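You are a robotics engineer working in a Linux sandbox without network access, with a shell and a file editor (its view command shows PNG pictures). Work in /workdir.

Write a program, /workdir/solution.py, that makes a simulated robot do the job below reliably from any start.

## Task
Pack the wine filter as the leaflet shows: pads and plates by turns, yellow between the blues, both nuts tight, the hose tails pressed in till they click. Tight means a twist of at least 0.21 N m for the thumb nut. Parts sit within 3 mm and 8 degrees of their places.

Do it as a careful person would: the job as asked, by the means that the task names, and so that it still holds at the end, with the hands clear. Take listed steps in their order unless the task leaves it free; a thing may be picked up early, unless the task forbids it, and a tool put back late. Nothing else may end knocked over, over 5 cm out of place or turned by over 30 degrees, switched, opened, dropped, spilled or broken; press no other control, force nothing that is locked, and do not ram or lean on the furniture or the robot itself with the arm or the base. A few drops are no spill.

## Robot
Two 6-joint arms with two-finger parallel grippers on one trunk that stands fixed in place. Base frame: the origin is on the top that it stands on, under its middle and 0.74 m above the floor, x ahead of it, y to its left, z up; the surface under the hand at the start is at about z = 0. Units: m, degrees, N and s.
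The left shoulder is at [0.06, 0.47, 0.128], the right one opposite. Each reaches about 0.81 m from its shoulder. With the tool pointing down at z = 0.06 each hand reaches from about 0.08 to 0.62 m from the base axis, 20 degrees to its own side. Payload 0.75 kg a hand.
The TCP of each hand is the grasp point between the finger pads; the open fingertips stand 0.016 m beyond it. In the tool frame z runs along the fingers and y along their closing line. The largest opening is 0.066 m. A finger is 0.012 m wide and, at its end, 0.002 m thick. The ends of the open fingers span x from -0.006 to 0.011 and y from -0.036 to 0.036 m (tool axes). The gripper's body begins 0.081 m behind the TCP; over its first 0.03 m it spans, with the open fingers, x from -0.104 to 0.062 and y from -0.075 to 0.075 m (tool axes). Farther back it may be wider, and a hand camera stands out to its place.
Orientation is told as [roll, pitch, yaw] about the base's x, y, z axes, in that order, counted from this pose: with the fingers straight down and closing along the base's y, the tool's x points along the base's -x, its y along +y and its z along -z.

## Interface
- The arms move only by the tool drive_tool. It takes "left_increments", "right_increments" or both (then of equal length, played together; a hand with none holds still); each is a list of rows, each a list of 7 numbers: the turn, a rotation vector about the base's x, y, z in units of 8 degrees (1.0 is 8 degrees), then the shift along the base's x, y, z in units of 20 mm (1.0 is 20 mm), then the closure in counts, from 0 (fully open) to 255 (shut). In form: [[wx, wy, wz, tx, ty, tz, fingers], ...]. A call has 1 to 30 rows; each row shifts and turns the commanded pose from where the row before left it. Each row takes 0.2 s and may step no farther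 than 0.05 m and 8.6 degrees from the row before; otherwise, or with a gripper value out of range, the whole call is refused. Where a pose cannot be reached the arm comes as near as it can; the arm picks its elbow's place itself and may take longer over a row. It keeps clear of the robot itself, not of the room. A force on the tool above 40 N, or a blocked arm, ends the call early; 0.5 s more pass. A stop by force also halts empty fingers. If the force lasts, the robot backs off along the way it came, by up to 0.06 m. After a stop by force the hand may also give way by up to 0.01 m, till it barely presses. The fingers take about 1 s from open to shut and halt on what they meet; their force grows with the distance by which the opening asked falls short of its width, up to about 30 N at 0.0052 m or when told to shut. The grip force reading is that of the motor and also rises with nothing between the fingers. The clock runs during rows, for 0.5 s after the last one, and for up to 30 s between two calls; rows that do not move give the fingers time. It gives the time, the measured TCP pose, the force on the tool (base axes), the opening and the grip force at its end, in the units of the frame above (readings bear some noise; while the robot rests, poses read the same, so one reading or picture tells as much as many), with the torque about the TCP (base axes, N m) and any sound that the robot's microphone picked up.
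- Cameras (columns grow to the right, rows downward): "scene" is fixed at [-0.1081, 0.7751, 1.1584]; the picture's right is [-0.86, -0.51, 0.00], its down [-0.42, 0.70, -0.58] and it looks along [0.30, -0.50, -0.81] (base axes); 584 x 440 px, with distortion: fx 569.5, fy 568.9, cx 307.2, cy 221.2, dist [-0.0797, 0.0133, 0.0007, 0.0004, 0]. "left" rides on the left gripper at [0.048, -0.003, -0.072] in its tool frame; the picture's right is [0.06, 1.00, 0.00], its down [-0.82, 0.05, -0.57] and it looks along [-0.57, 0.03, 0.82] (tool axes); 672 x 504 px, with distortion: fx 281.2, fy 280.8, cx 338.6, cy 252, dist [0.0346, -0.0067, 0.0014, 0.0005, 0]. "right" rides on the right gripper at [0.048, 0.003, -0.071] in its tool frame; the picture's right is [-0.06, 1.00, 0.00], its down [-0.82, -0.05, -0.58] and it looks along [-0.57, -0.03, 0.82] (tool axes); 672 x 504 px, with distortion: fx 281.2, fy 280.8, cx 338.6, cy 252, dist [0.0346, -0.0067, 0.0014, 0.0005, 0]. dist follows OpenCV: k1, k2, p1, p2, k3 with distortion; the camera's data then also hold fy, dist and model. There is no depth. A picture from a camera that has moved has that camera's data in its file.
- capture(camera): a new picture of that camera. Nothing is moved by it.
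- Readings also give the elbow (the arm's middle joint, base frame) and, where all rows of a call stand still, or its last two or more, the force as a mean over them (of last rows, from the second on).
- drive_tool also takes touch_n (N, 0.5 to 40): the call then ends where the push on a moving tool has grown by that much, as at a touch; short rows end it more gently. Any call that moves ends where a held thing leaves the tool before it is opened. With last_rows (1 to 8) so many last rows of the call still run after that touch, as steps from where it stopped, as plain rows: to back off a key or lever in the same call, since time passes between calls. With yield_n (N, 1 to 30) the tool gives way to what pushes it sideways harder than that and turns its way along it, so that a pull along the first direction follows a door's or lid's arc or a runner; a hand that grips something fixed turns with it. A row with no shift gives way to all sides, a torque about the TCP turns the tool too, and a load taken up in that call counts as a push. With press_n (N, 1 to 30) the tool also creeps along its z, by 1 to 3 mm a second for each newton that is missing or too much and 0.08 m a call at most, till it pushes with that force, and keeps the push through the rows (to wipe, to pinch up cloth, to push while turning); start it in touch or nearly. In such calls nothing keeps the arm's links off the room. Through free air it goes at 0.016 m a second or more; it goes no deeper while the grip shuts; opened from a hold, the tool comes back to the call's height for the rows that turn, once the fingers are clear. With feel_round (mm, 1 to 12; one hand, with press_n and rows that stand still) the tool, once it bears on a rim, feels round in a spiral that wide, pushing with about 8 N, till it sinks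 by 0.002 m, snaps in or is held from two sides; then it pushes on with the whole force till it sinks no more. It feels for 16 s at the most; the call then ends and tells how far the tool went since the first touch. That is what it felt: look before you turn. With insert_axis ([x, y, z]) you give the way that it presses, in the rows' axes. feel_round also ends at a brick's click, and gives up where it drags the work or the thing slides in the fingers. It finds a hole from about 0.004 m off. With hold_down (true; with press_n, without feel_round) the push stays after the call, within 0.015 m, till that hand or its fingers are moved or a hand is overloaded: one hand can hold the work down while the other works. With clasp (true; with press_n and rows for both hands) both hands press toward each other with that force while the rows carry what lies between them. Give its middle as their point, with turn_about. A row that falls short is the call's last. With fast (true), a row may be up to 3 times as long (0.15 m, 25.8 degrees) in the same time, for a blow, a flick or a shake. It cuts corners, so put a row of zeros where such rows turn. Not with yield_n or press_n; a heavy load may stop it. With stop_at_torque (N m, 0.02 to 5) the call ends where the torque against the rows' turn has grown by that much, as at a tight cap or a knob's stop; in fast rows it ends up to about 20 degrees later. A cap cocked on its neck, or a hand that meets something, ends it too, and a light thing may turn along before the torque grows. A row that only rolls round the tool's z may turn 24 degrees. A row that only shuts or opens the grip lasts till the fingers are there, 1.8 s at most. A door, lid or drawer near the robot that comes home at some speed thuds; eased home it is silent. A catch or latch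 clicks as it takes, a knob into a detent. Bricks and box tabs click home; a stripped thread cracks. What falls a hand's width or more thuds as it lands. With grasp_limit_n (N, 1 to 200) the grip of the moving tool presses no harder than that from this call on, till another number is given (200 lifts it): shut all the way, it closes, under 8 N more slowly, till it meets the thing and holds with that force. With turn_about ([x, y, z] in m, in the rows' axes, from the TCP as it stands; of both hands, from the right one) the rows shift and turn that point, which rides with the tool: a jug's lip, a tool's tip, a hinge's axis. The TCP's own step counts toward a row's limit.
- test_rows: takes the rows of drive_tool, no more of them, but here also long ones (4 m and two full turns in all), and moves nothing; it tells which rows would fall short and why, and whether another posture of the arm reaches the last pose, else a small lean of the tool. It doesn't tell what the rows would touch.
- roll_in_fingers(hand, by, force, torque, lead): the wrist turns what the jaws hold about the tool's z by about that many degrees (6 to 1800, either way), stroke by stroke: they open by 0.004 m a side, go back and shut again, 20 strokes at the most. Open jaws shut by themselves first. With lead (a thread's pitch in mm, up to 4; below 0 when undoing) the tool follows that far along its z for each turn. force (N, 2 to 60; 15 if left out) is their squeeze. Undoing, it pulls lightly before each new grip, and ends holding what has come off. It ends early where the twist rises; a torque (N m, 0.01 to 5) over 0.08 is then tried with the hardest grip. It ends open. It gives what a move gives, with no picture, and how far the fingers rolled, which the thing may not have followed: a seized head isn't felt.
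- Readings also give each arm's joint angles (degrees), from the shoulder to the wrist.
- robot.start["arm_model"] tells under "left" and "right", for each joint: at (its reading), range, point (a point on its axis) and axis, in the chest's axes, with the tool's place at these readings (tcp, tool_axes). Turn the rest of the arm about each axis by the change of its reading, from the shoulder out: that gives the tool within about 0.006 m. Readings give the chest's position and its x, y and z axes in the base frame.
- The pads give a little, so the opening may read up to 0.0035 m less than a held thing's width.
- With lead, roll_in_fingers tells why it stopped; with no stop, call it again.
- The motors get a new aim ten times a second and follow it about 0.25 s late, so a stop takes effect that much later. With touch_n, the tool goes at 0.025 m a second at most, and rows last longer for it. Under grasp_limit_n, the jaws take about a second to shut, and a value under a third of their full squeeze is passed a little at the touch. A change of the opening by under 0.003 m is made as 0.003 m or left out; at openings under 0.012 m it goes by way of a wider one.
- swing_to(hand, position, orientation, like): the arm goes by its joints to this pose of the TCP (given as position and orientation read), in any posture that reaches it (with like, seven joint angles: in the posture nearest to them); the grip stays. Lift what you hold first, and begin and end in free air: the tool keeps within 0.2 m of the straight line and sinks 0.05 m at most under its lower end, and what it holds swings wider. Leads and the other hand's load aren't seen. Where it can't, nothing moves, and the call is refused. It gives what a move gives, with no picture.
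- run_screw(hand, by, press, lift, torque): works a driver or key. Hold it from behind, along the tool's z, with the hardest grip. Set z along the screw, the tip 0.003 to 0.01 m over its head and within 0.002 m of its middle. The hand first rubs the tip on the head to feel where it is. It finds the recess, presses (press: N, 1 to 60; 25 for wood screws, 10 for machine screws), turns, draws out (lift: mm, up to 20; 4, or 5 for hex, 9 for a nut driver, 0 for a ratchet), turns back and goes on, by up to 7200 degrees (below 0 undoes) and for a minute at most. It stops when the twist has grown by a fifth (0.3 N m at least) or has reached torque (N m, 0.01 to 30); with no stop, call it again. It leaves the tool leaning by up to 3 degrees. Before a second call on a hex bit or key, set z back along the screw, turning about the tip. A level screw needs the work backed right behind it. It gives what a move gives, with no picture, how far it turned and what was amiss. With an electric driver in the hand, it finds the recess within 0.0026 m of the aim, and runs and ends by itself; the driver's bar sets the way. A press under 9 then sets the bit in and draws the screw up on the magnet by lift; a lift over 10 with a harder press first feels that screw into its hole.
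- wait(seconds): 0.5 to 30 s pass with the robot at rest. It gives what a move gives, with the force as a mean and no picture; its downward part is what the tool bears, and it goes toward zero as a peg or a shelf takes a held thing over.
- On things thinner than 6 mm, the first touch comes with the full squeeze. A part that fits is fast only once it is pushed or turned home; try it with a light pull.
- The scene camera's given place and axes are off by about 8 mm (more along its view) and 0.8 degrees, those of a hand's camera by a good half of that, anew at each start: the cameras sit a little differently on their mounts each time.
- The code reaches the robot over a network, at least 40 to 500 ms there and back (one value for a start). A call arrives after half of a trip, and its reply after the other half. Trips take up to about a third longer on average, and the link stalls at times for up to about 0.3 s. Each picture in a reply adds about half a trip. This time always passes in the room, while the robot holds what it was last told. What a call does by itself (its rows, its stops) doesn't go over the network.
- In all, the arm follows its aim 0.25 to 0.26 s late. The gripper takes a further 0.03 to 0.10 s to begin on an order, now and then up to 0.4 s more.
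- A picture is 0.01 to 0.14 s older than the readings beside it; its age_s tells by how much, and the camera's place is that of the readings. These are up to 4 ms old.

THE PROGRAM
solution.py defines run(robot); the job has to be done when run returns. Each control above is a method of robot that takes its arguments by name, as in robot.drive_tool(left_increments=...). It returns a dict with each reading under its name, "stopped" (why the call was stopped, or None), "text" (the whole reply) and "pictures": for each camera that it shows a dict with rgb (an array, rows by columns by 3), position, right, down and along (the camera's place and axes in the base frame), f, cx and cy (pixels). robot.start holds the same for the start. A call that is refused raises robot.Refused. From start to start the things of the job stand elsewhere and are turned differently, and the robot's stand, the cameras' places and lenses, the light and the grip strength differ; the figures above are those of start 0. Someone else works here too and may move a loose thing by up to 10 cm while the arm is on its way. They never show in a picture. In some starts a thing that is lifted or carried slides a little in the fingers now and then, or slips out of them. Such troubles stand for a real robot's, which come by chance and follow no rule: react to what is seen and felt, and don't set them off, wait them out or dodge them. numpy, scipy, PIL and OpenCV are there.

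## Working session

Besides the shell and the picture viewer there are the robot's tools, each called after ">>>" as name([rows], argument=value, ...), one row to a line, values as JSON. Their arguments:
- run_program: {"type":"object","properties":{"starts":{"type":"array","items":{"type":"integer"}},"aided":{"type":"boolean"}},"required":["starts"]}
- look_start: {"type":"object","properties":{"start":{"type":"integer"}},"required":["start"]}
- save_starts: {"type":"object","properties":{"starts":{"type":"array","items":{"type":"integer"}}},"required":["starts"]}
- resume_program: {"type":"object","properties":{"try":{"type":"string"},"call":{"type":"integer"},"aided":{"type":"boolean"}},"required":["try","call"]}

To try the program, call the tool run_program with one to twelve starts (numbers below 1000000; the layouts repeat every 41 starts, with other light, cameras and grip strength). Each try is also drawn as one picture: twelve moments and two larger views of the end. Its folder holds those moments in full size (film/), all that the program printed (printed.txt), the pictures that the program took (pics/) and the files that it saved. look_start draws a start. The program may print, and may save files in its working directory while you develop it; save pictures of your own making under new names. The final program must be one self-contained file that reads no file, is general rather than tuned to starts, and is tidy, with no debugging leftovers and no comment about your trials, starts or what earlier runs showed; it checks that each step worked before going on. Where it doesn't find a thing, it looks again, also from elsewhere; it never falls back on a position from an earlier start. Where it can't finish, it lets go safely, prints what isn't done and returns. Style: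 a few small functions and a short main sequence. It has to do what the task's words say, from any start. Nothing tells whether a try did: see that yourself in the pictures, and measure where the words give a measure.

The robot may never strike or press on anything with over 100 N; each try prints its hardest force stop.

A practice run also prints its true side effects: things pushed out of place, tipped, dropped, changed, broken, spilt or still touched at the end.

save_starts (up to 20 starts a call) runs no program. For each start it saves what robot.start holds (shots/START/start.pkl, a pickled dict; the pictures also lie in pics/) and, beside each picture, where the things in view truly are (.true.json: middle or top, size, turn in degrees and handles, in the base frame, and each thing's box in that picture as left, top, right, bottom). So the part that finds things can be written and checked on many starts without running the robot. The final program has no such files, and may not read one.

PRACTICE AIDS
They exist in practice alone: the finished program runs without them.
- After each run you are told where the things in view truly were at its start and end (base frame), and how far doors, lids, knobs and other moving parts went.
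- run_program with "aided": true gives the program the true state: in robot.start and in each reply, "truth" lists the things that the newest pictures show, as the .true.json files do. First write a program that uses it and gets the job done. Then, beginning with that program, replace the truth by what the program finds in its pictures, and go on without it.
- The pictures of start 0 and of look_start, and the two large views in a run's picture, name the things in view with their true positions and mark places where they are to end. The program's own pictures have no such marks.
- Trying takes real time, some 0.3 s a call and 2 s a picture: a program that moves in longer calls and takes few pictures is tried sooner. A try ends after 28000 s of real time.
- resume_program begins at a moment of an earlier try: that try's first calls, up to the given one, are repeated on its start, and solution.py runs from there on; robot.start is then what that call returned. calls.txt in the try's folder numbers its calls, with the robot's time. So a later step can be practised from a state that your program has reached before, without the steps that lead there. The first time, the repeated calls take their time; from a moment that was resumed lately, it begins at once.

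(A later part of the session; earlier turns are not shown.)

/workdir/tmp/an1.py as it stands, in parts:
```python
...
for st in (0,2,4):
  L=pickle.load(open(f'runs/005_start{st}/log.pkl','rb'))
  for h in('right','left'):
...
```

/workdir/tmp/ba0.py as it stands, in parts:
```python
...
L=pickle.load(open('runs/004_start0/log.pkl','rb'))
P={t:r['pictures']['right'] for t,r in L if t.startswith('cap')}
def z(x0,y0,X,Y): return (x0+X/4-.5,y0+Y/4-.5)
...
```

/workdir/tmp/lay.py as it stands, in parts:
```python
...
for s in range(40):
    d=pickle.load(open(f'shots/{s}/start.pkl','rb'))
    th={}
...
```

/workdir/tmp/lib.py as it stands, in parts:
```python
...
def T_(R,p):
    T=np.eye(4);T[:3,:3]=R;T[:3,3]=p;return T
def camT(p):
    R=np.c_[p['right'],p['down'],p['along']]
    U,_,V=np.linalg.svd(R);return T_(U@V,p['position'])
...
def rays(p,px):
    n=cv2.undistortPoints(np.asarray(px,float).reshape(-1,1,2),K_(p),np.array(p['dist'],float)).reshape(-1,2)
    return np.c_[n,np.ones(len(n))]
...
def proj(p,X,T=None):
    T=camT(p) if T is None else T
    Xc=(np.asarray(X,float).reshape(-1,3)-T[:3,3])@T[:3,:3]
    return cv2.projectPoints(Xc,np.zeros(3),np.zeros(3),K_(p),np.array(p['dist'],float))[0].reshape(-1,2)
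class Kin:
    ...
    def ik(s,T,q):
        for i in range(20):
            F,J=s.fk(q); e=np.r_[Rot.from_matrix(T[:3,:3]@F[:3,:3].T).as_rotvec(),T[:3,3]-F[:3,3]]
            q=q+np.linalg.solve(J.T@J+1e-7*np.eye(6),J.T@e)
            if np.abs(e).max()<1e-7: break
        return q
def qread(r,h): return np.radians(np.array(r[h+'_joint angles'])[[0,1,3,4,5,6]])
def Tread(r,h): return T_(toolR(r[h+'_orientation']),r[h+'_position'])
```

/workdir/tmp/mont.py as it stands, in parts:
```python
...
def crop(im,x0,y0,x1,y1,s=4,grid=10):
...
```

View /workdir/tmp/m0.png

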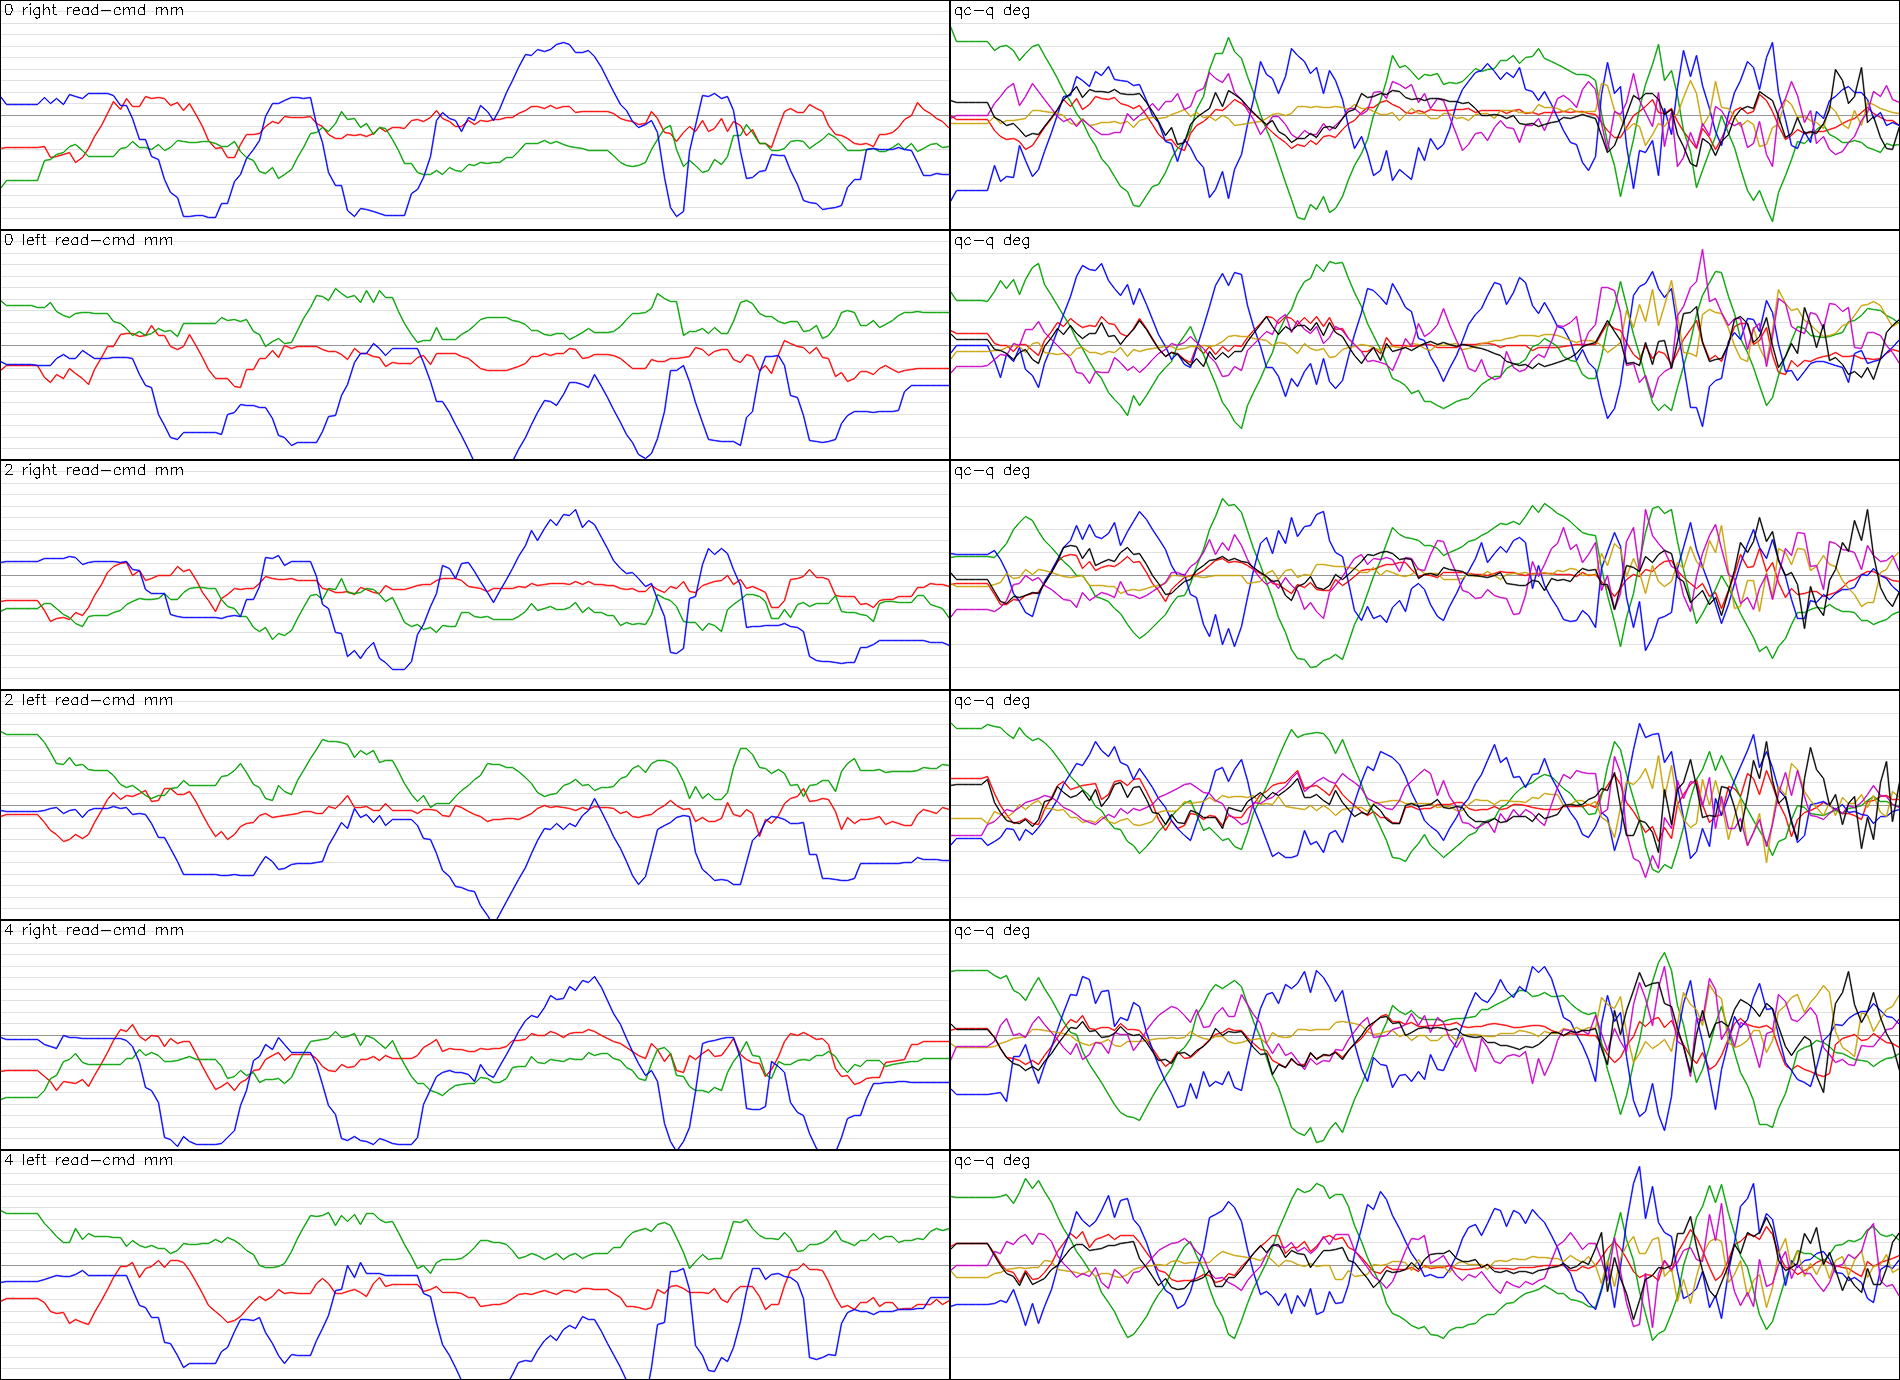

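```bash
cd /workdir; cat > tmp/an2.py <<'E'
import sys; sys.path.insert(0,'tmp')
from lib import *
rows=[]
for st in (0,2,4):
  L=pickle.load(open(f'runs/005_start{st}/log.pkl','rb'))
  for h in('right','left'):
    K=Kin(L[0][3],h); A=[];B=[]
    for tag,hh,c,r in L[1:]:
        if hh!=h or tag in('','rand'): continue
        T=Tread(r,h); q=K.ik(T,qread(r,h)); C=T_(c[1],c[0]); qc=K.ik(C,q)
        A.append(np.degrees(q));B.append(np.degrees(qc))
    A=np.array(A);B=np.array(B)
    pre=B[1:]-A[:-1]; post=B[1:]-A[1:]
    ims=[]
    for j in range(6):
        m=(np.percentile(post[:,j],3)+np.percentile(post[:,j],97))/2
        im=np.full((230,310,3),255,np.uint8); s=90 if j in(1,2) else 160
        for g in np.arange(-6,7)*.25:
            cv2.line(im,(int(155+g*s),0),(int(155+g*s),230),(225,)*3); cv2.line(im,(0,int(115+g*s)),(310,int(115+g*s)),(225,)*3)
        for x,y in zip(pre[:,j]-m,post[:,j]-m): cv2.circle(im,(int(155+x*s),int(115-y*s)),2,(255,0,0),-1)
        cv2.putText(im,f'{st} {h} j{j}',(3,14),0,.5,(0,0,0)); cv2.rectangle(im,(0,0),(309,229),(0,0,0)); ims.append(im)
    rows.append(np.hstack(ims))
    for tag,hh,c,r in L[1:]:
        if hh==h and tag=='rand' and st==2 and h=='right':
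            T=Tread(r,h); q0=q; q=K.ik(T,qread(r,h)); C=T_(c[1],c[0]); qc=K.ik(C,q); print(np.degrees(q-q0).round(1),np.degrees(qc-q).round(2))
cv2.imwrite('tmp/m0.png',np.vstack(rows))
E
python3 tmp/an2.py
```

```text
[ -0.6   4.7 -10.8  -1.3  10.8  -8.5] [ 0.59  0.18 -0.01 -1.6  -1.07  0.5 ]
[ 0.4 -0.   0.2 -3.3  4.2 92.9] [ 0.01 -0.36 -1.25  0.28  0.5   0.16]
[  2.2  -0.    1.1  -1.2  -5.2 -32.2] [ 0.5   0.72 -0.51 -0.77 -0.12  0.33]
[-1.1  2.8 -4.9  3.   5.4 41.8] [-0.17  1.11 -1.73  0.5   0.9  -0.02]
[  -6.1  -13.    26.7   20.5  -34.1 -118. ] [ 0.51 -1.14  0.4  -1.29 -1.47  0.73]
[  3.1  -5.5   5.4 -10.   -6.2  23.3] [ 0.46 -0.88  0.47 -1.4  -1.11  1.16]
[ 0.8  1.6 -2.8  3.6  3.7 -9.4] [ 0.66  0.3  -0.3  -1.61 -0.94  1.31]
[  1.6  16.6 -29.  -16.9  34.3  65.6] [ 0.22  1.27 -1.9  -0.38  0.97  0.31]
[ -2.3  -9.9  15.5   8.2 -16.1 -58.3] [ 0.53 -1.33  0.64 -1.27 -1.24  0.78]
[  4.8   9.5 -14.4  -8.2  14.3  48.5] [ 0.36  0.5  -0.6  -0.77  0.12  0.39]
[ -7.6 -11.4  22.9  18.6 -27.4 -63.8] [ 0.45 -1.28  0.67 -0.92 -1.5   0.35]
[  4.5   1.4  -5.4 -12.1   4.3  26.9] [ 0.54  0.6  -0.56 -1.53 -0.55  1.06]
[ -4.4  -3.2   6.    9.1  -3.2 -20.8] [ 0.55 -0.94  0.58 -1.19 -1.47  0.52]
[ 3.1  3.  -9.6 -7.  15.2  2.3] [ 0.55  0.44  0.01 -1.32 -1.12  0.53]
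[ -2.8  -4.2  10.2  10.1 -15.4  -7.2] [ 0.48 -1.03  0.76 -1.07 -1.83  0.44]
[  8.1  13.5 -22.6 -19.8  25.6  73. ] [ 0.15  1.   -1.28 -0.35  0.49  0.16]
```

View /workdir/tmp/m0.png

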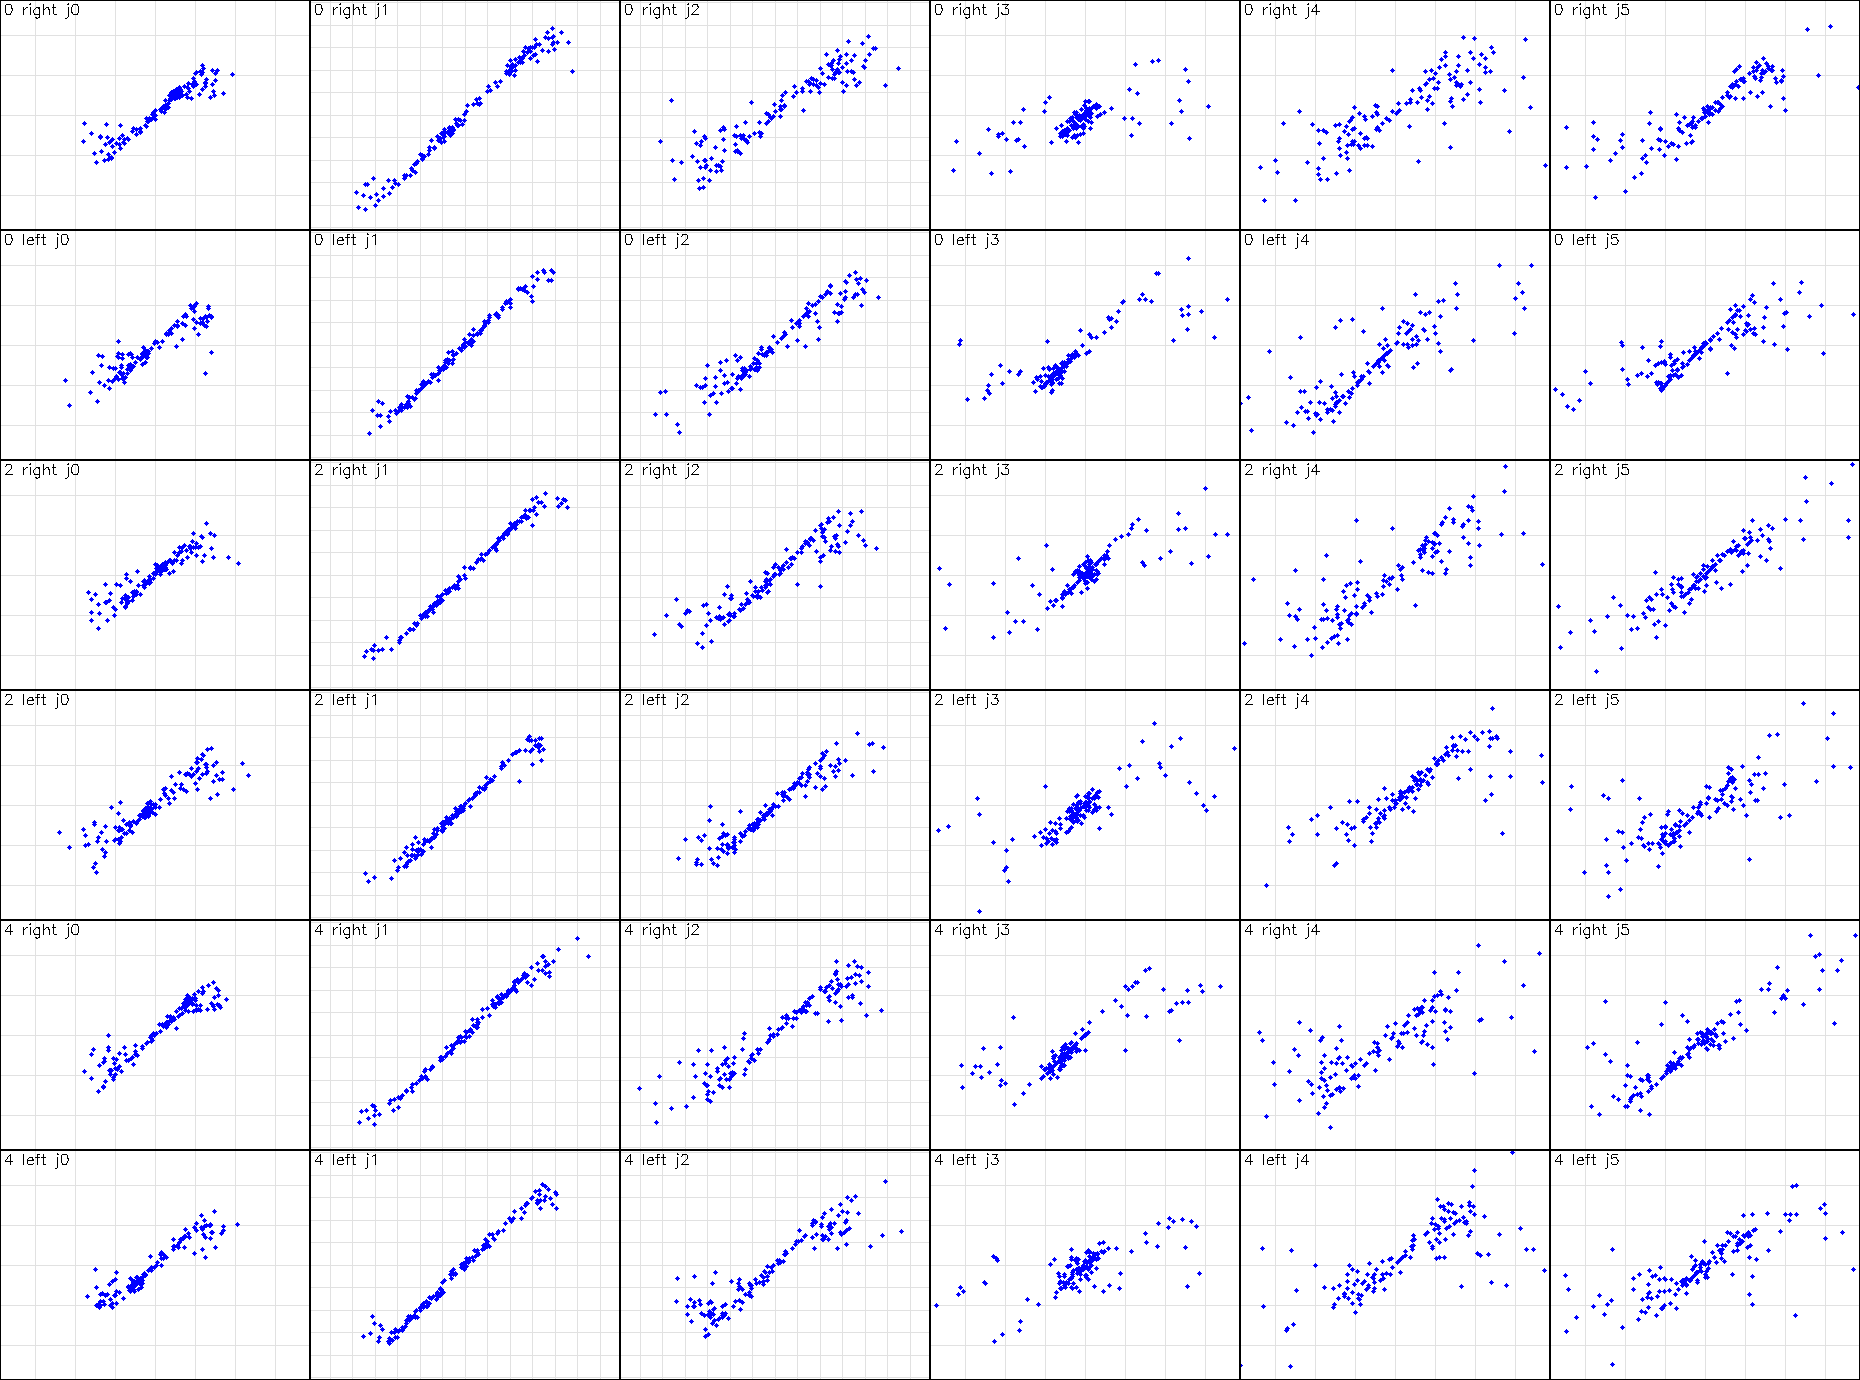

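```bash
cd /workdir; cat > tmp/col.py <<'E'
import sys; sys.path.insert(0,'tmp')
from lib import *
from mont import *
H=np.zeros((700,900,3));N=np.zeros((700,900)); med=[]
for s in range(40):
    d=pickle.load(open(f'shots/{s}/start.pkl','rb'))
    for c in('left','right'):
        im=cv2.GaussianBlur(d['pictures'][c]['rgb'].astype(np.float32),(0,0),1)[:190]
        l=np.log(im+4); a=l[...,0]-l[...,1]; b=l[...,2]-l[...,1]
        w=(a>0.12)&(a<0.6)&(b<-0.2)&(b>-1)&(im[...,1]>40)
        m=np.median(l[w],0); a0=np.median(a[w]); b0=np.median(b[w]); med.append((a0,b0,np.exp(m[1])))
        g=np.abs(cv2.morphologyEx(l,cv2.MORPH_GRADIENT,np.ones((3,3)))).max(2)<0.08
        x=((a-a0)*400+480).astype(int).clip(0,899)[g]; y=(350-(b-b0)*220).astype(int).clip(0,699)[g]
        np.add.at(H,(y,x),im[g]); np.add.at(N,(y,x),1)
med=np.array(med); print(med.min(0),med.mean(0),med.max(0),med.std(0))
im=(H/np.maximum(N,1)[...,None])[...,::-1].astype(np.uint8).copy(); im[N<3]=255
D=cv2.applyColorMap((np.log1p(N)/np.log1p(N.max())*255).astype(np.uint8),cv2.COLORMAP_TURBO)
for I in(im,D):
  for v in np.arange(-1.6,1.7,.2):
    cv2.line(I,(int(480+v*400),0),(int(480+v*400),700),(200,200,200)); cv2.putText(I,'%.1f'%v,(int(482+v*400),12),0,.4,(0,0,255))
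    cv2.line(I,(0,int(350-v*220)),(900,int(350-v*220)),(200,200,200)); cv2.putText(I,'%.1f'%v,(2,int(348-v*220)),0,.4,(0,0,255))
cv2.imwrite('tmp/m0.png',np.hstack([im,D]))
E
python3 tmp/col.py
```

```text
[ 0.17194271 -0.5210471  95.26192   ] [  0.27781278  -0.4028396  122.09981   ] [  0.42347574  -0.2981441  176.18726   ] [ 0.03848192  0.04078878 17.608265  ]
```

View /workdir/tmp/m0.png

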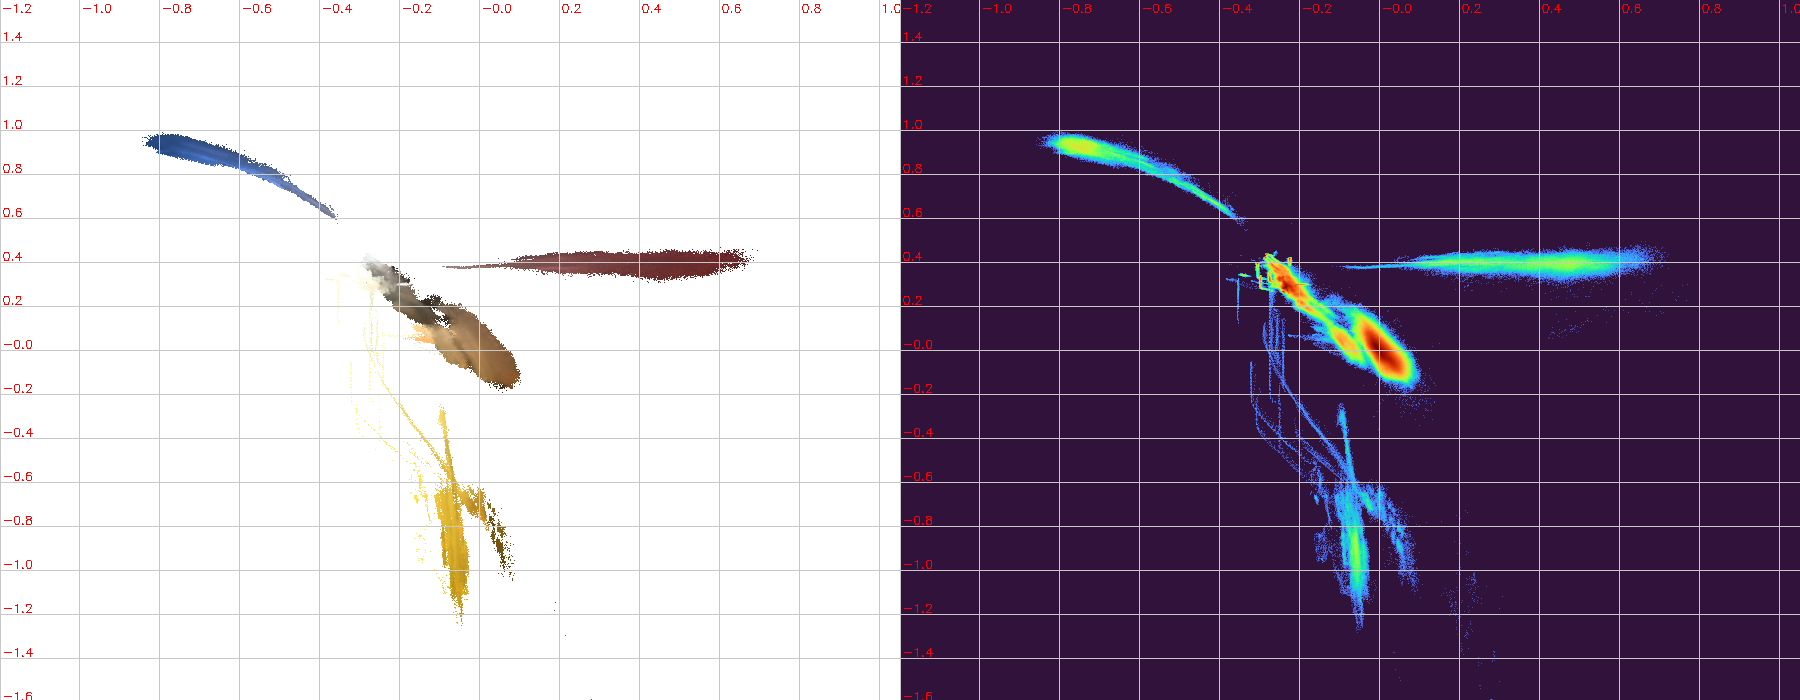

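```bash
cd /workdir; python3 -c "
import sys; sys.path.insert(0,'tmp')
from mont import *
from lib import *
L=pickle.load(open('runs/004_start0/log.pkl','rb'))
P={t:(255*(r['pictures']['right']['rgb'][:,:,::-1]/255.)**0.55).astype(np.uint8) for t,r in L if t.startswith('cap')}
a=[crop(P[k],322,170,672,504,2,grid=20) for k in ('capg0','capg60','capg150')]
b=[crop(P[k],x,170,x+70,235,10,grid=5) for k,x in (('capg0',410),('capg60',390),('capg150',355))]
cv2.imwrite('tmp/m0.png',np.vstack([np.hstack(a),np.hstack(b)]))
"
```

```text
(no output)
```

View /workdir/tmp/m0.png

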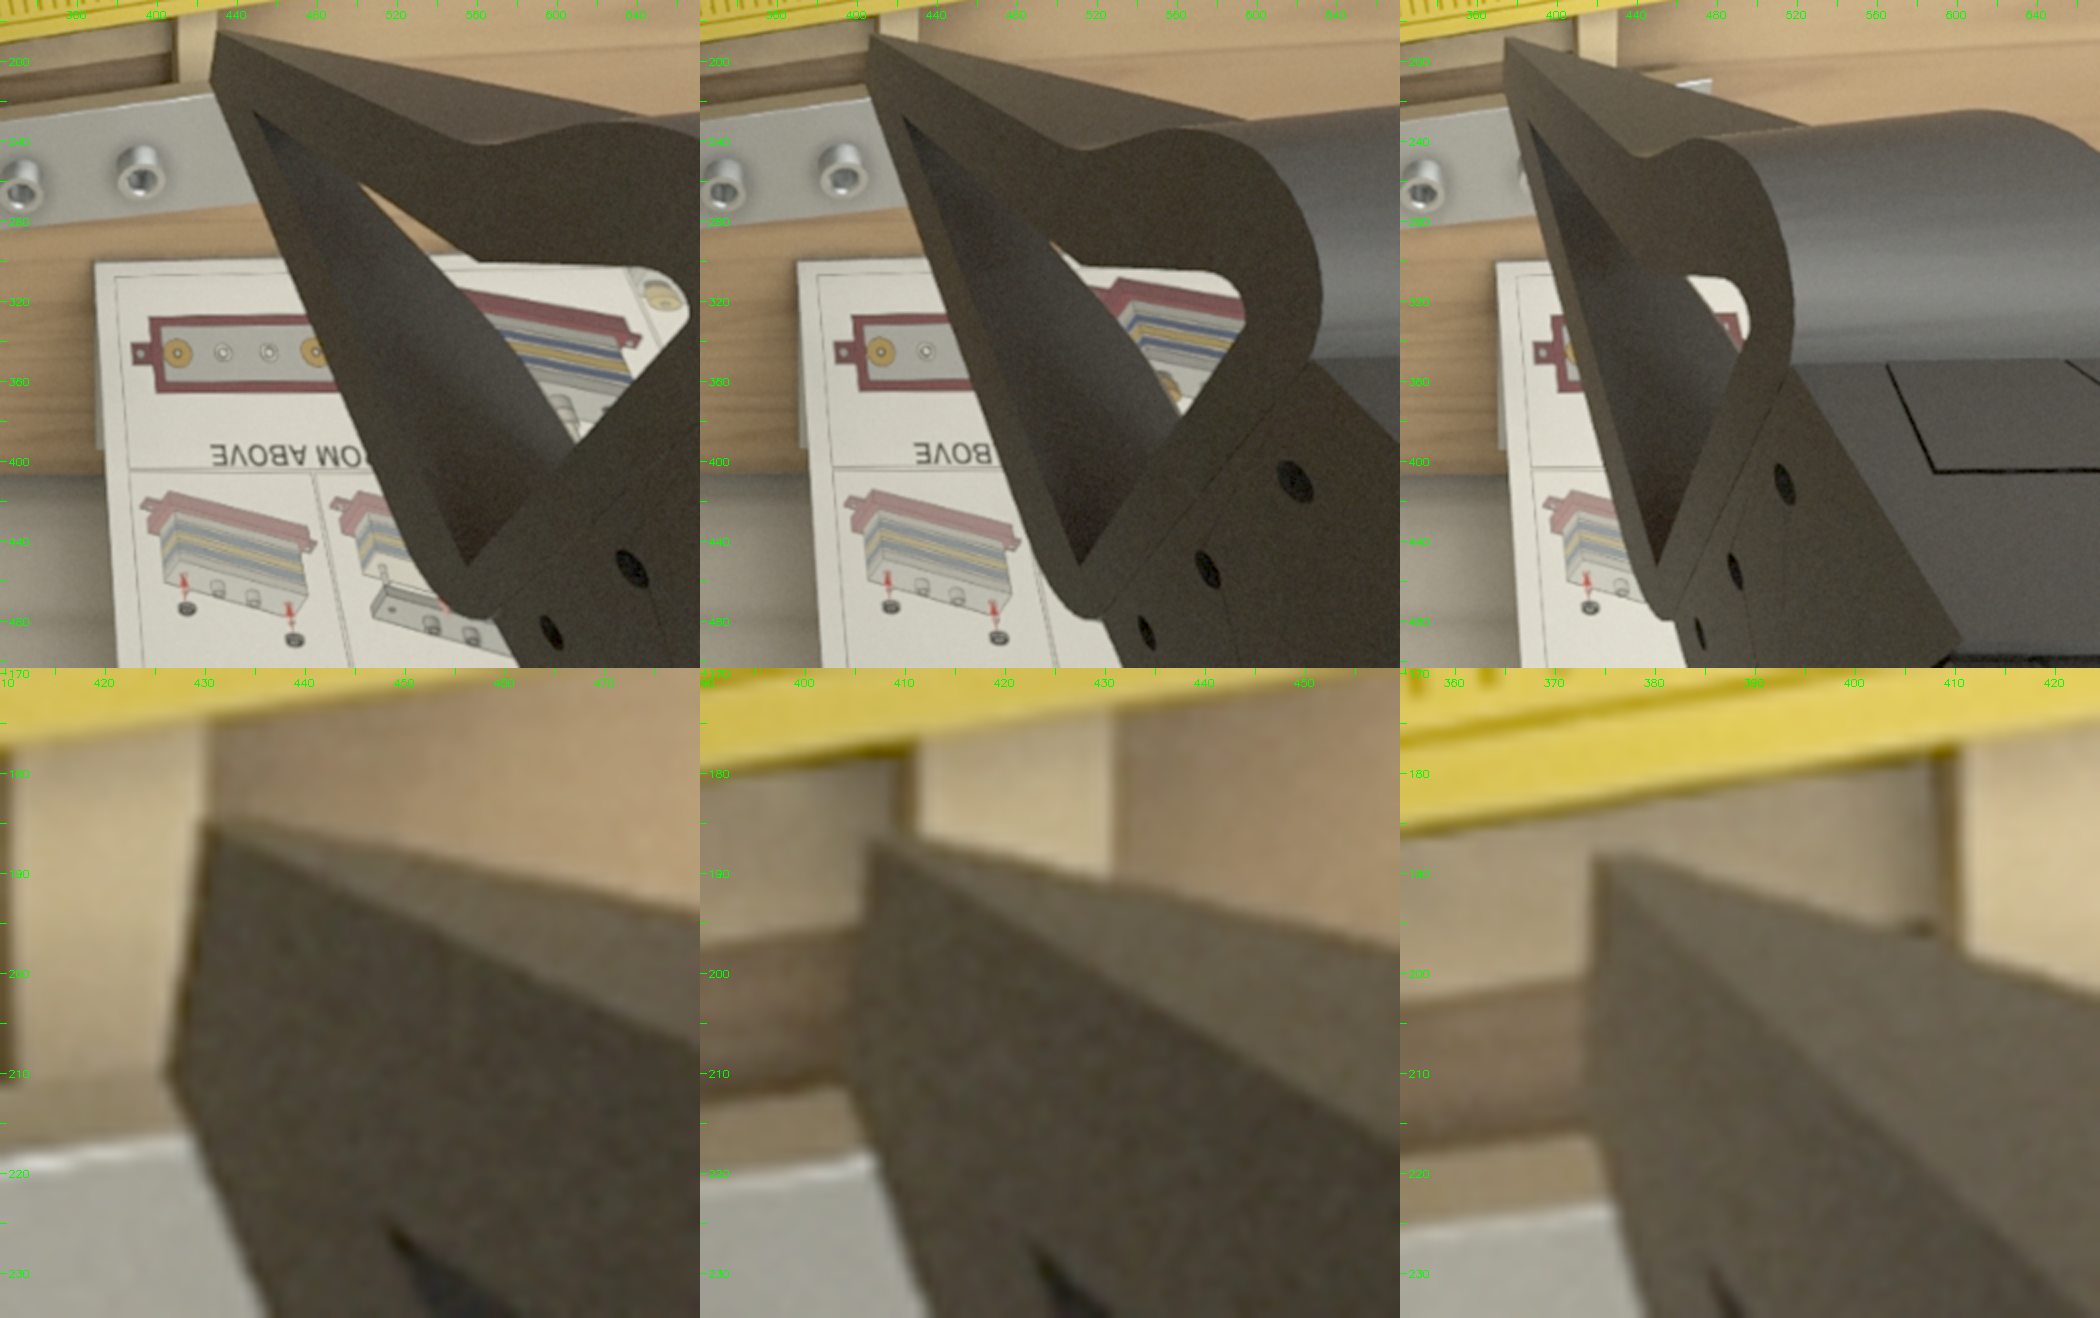

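```bash
cd /workdir; cat > tmp/fing.py <<'E'
import sys; sys.path.insert(0,'tmp')
from lib import *
np.set_printoptions(suppress=True,precision=1)
L=pickle.load(open('runs/004_start0/log.pkl','rb'))
D={t:r for t,r in L if t.startswith('cap')}
r=D['capg0']; p=r['pictures']['right']; C=np.linalg.inv(Tread(r,'right'))@camT(p)
W=[.066,.0499,.0271]
a=lambda k,X,Y:(322+(X-700*k)/2-.5,170+Y/2-.5)
b=lambda k,X,Y:((410,390,355)[k]+(X-700*k)/10-.5,170+(Y-668)/10-.5)
V={'A':[b(0,201,820),b(1,868,836),b(2,1592,855)],'B':[b(0,163,1078),b(1,843,1086),b(2,1586,1100)],
 'A2':[b(0,240,817),b(1,905,833),b(2,1630,852)],
 'win':[b(0,385,1222),b(1,1026,1235),b(2,1677,1255)],
 'winlow':[a(0,468,568),a(1,1080,567),a(2,1657,568)],'low':[a(0,478,619),a(1,1090,620),a(2,1665,621)],'notch':[a(0,482,146),a(1,1085,151),a(2,1645,158)],
 'hole':[a(0,632,569),a(1,1208,570),a(2,1735,572)],'bump':[a(0,612,122),a(1,1180,129),a(2,1700,139)]}
for n,px in V.items():
    d=rays(p,px)@C[:3,:3].T; d/=np.linalg.norm(d,axis=1)[:,None]
    A=[np.eye(3)-np.outer(x,x) for x in d]; o=[C[:3,3]-[0,w/2,0] for w in W]
    X=np.linalg.solve(sum(A),sum(m@x for m,x in zip(A,o))); print(n,X*1000,[ (proj(p,X+[0,w/2,0],C)[0]-q).round(1) for w,q in zip(W,px)])
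# lines as intersections of planes
for n,ls in {'top':[(b(0,240,817),a(0,650,120)),(b(1,905,833),a(1,1248,121)),(b(2,1630,852),a(2,1812,126))],'inner':[(b(0,163,1078),a(0,425,565)),(b(1,843,1086),a(1,1047,565)),(b(2,1586,1100),a(2,1637,565))]}.items():
    N=[];dd=[]
    for (u,v),w in zip(ls,W):
        d=rays(p,[u,v])@C[:3,:3].T; nn=np.cross(*d); nn/=np.linalg.norm(nn); N.append(nn); dd.append(nn@(C[:3,3]-[0,w/2,0]))
    for k,j in ((0,2),(2,0)):
      d=rays(p,ls[k])@C[:3,:3].T; o=C[:3,3]-[0,W[k]/2,0]
      print(n,[(o+x*(dd[j]-N[j]@o)/(N[j]@x))*1000 for x in d])
print(C[:3,3]*1000)
E
python3 tmp/fing.py
```

```text
A [ 9.2  0.1 22.6] [array([-0. ,  0.1]), array([ 0. , -0.1]), array([-0. , -0.1])]
B [-0.7 -0.  22.8] [array([-0. , -0.4]), array([0., 0.]), array([-0. ,  0.3])]
A2 [ 9.2  1.4 22.6] [array([-0.1,  0.1]), array([ 0.1, -0.1]), array([-0., -0.])]
win [5.2 0.6 1.4] [array([ 0.7, -0.1]), array([-1.,  0.]), array([0.4, 0.1])]
winlow [-16.2   7.6 -48.9] [array([ 0. , -0.4]), array([-0.2,  0.2]), array([0.1, 0.2])]
low [-19.4   7.8 -51.8] [array([0.4, 0.4]), array([-0.4, -0.1]), array([ 0.1, -0.4])]
notch [ 20.1   6.5 -31.6] [array([0.7, 0.2]), array([-1.,  0.]), array([ 0.3, -0.2])]
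hole [  1.4   8.  -55.2] [array([0.5, 0.5]), array([-0.3,  0.1]), array([-0. , -0.6])]
bump [ 27.3   6.5 -39.7] [array([0.1, 0.4]), array([-0.1,  0.1]), array([ 0. , -0.5])]
top [array([ 9.6,  1.2, 21.8]), array([ 18. ,  25.6, -25.6])]
top [array([ 9.6,  1.3, 21.6]), array([ 17.7,  24.9, -24.2])]
inner [array([-1. ,  0.1, 23. ]), array([-23.4,   7.5, -46.1])]
inner [array([-0.9,  0.1, 23.4]), array([-23.4,   7.5, -46. ])]
[ 48.6   3.5 -71.7]
```

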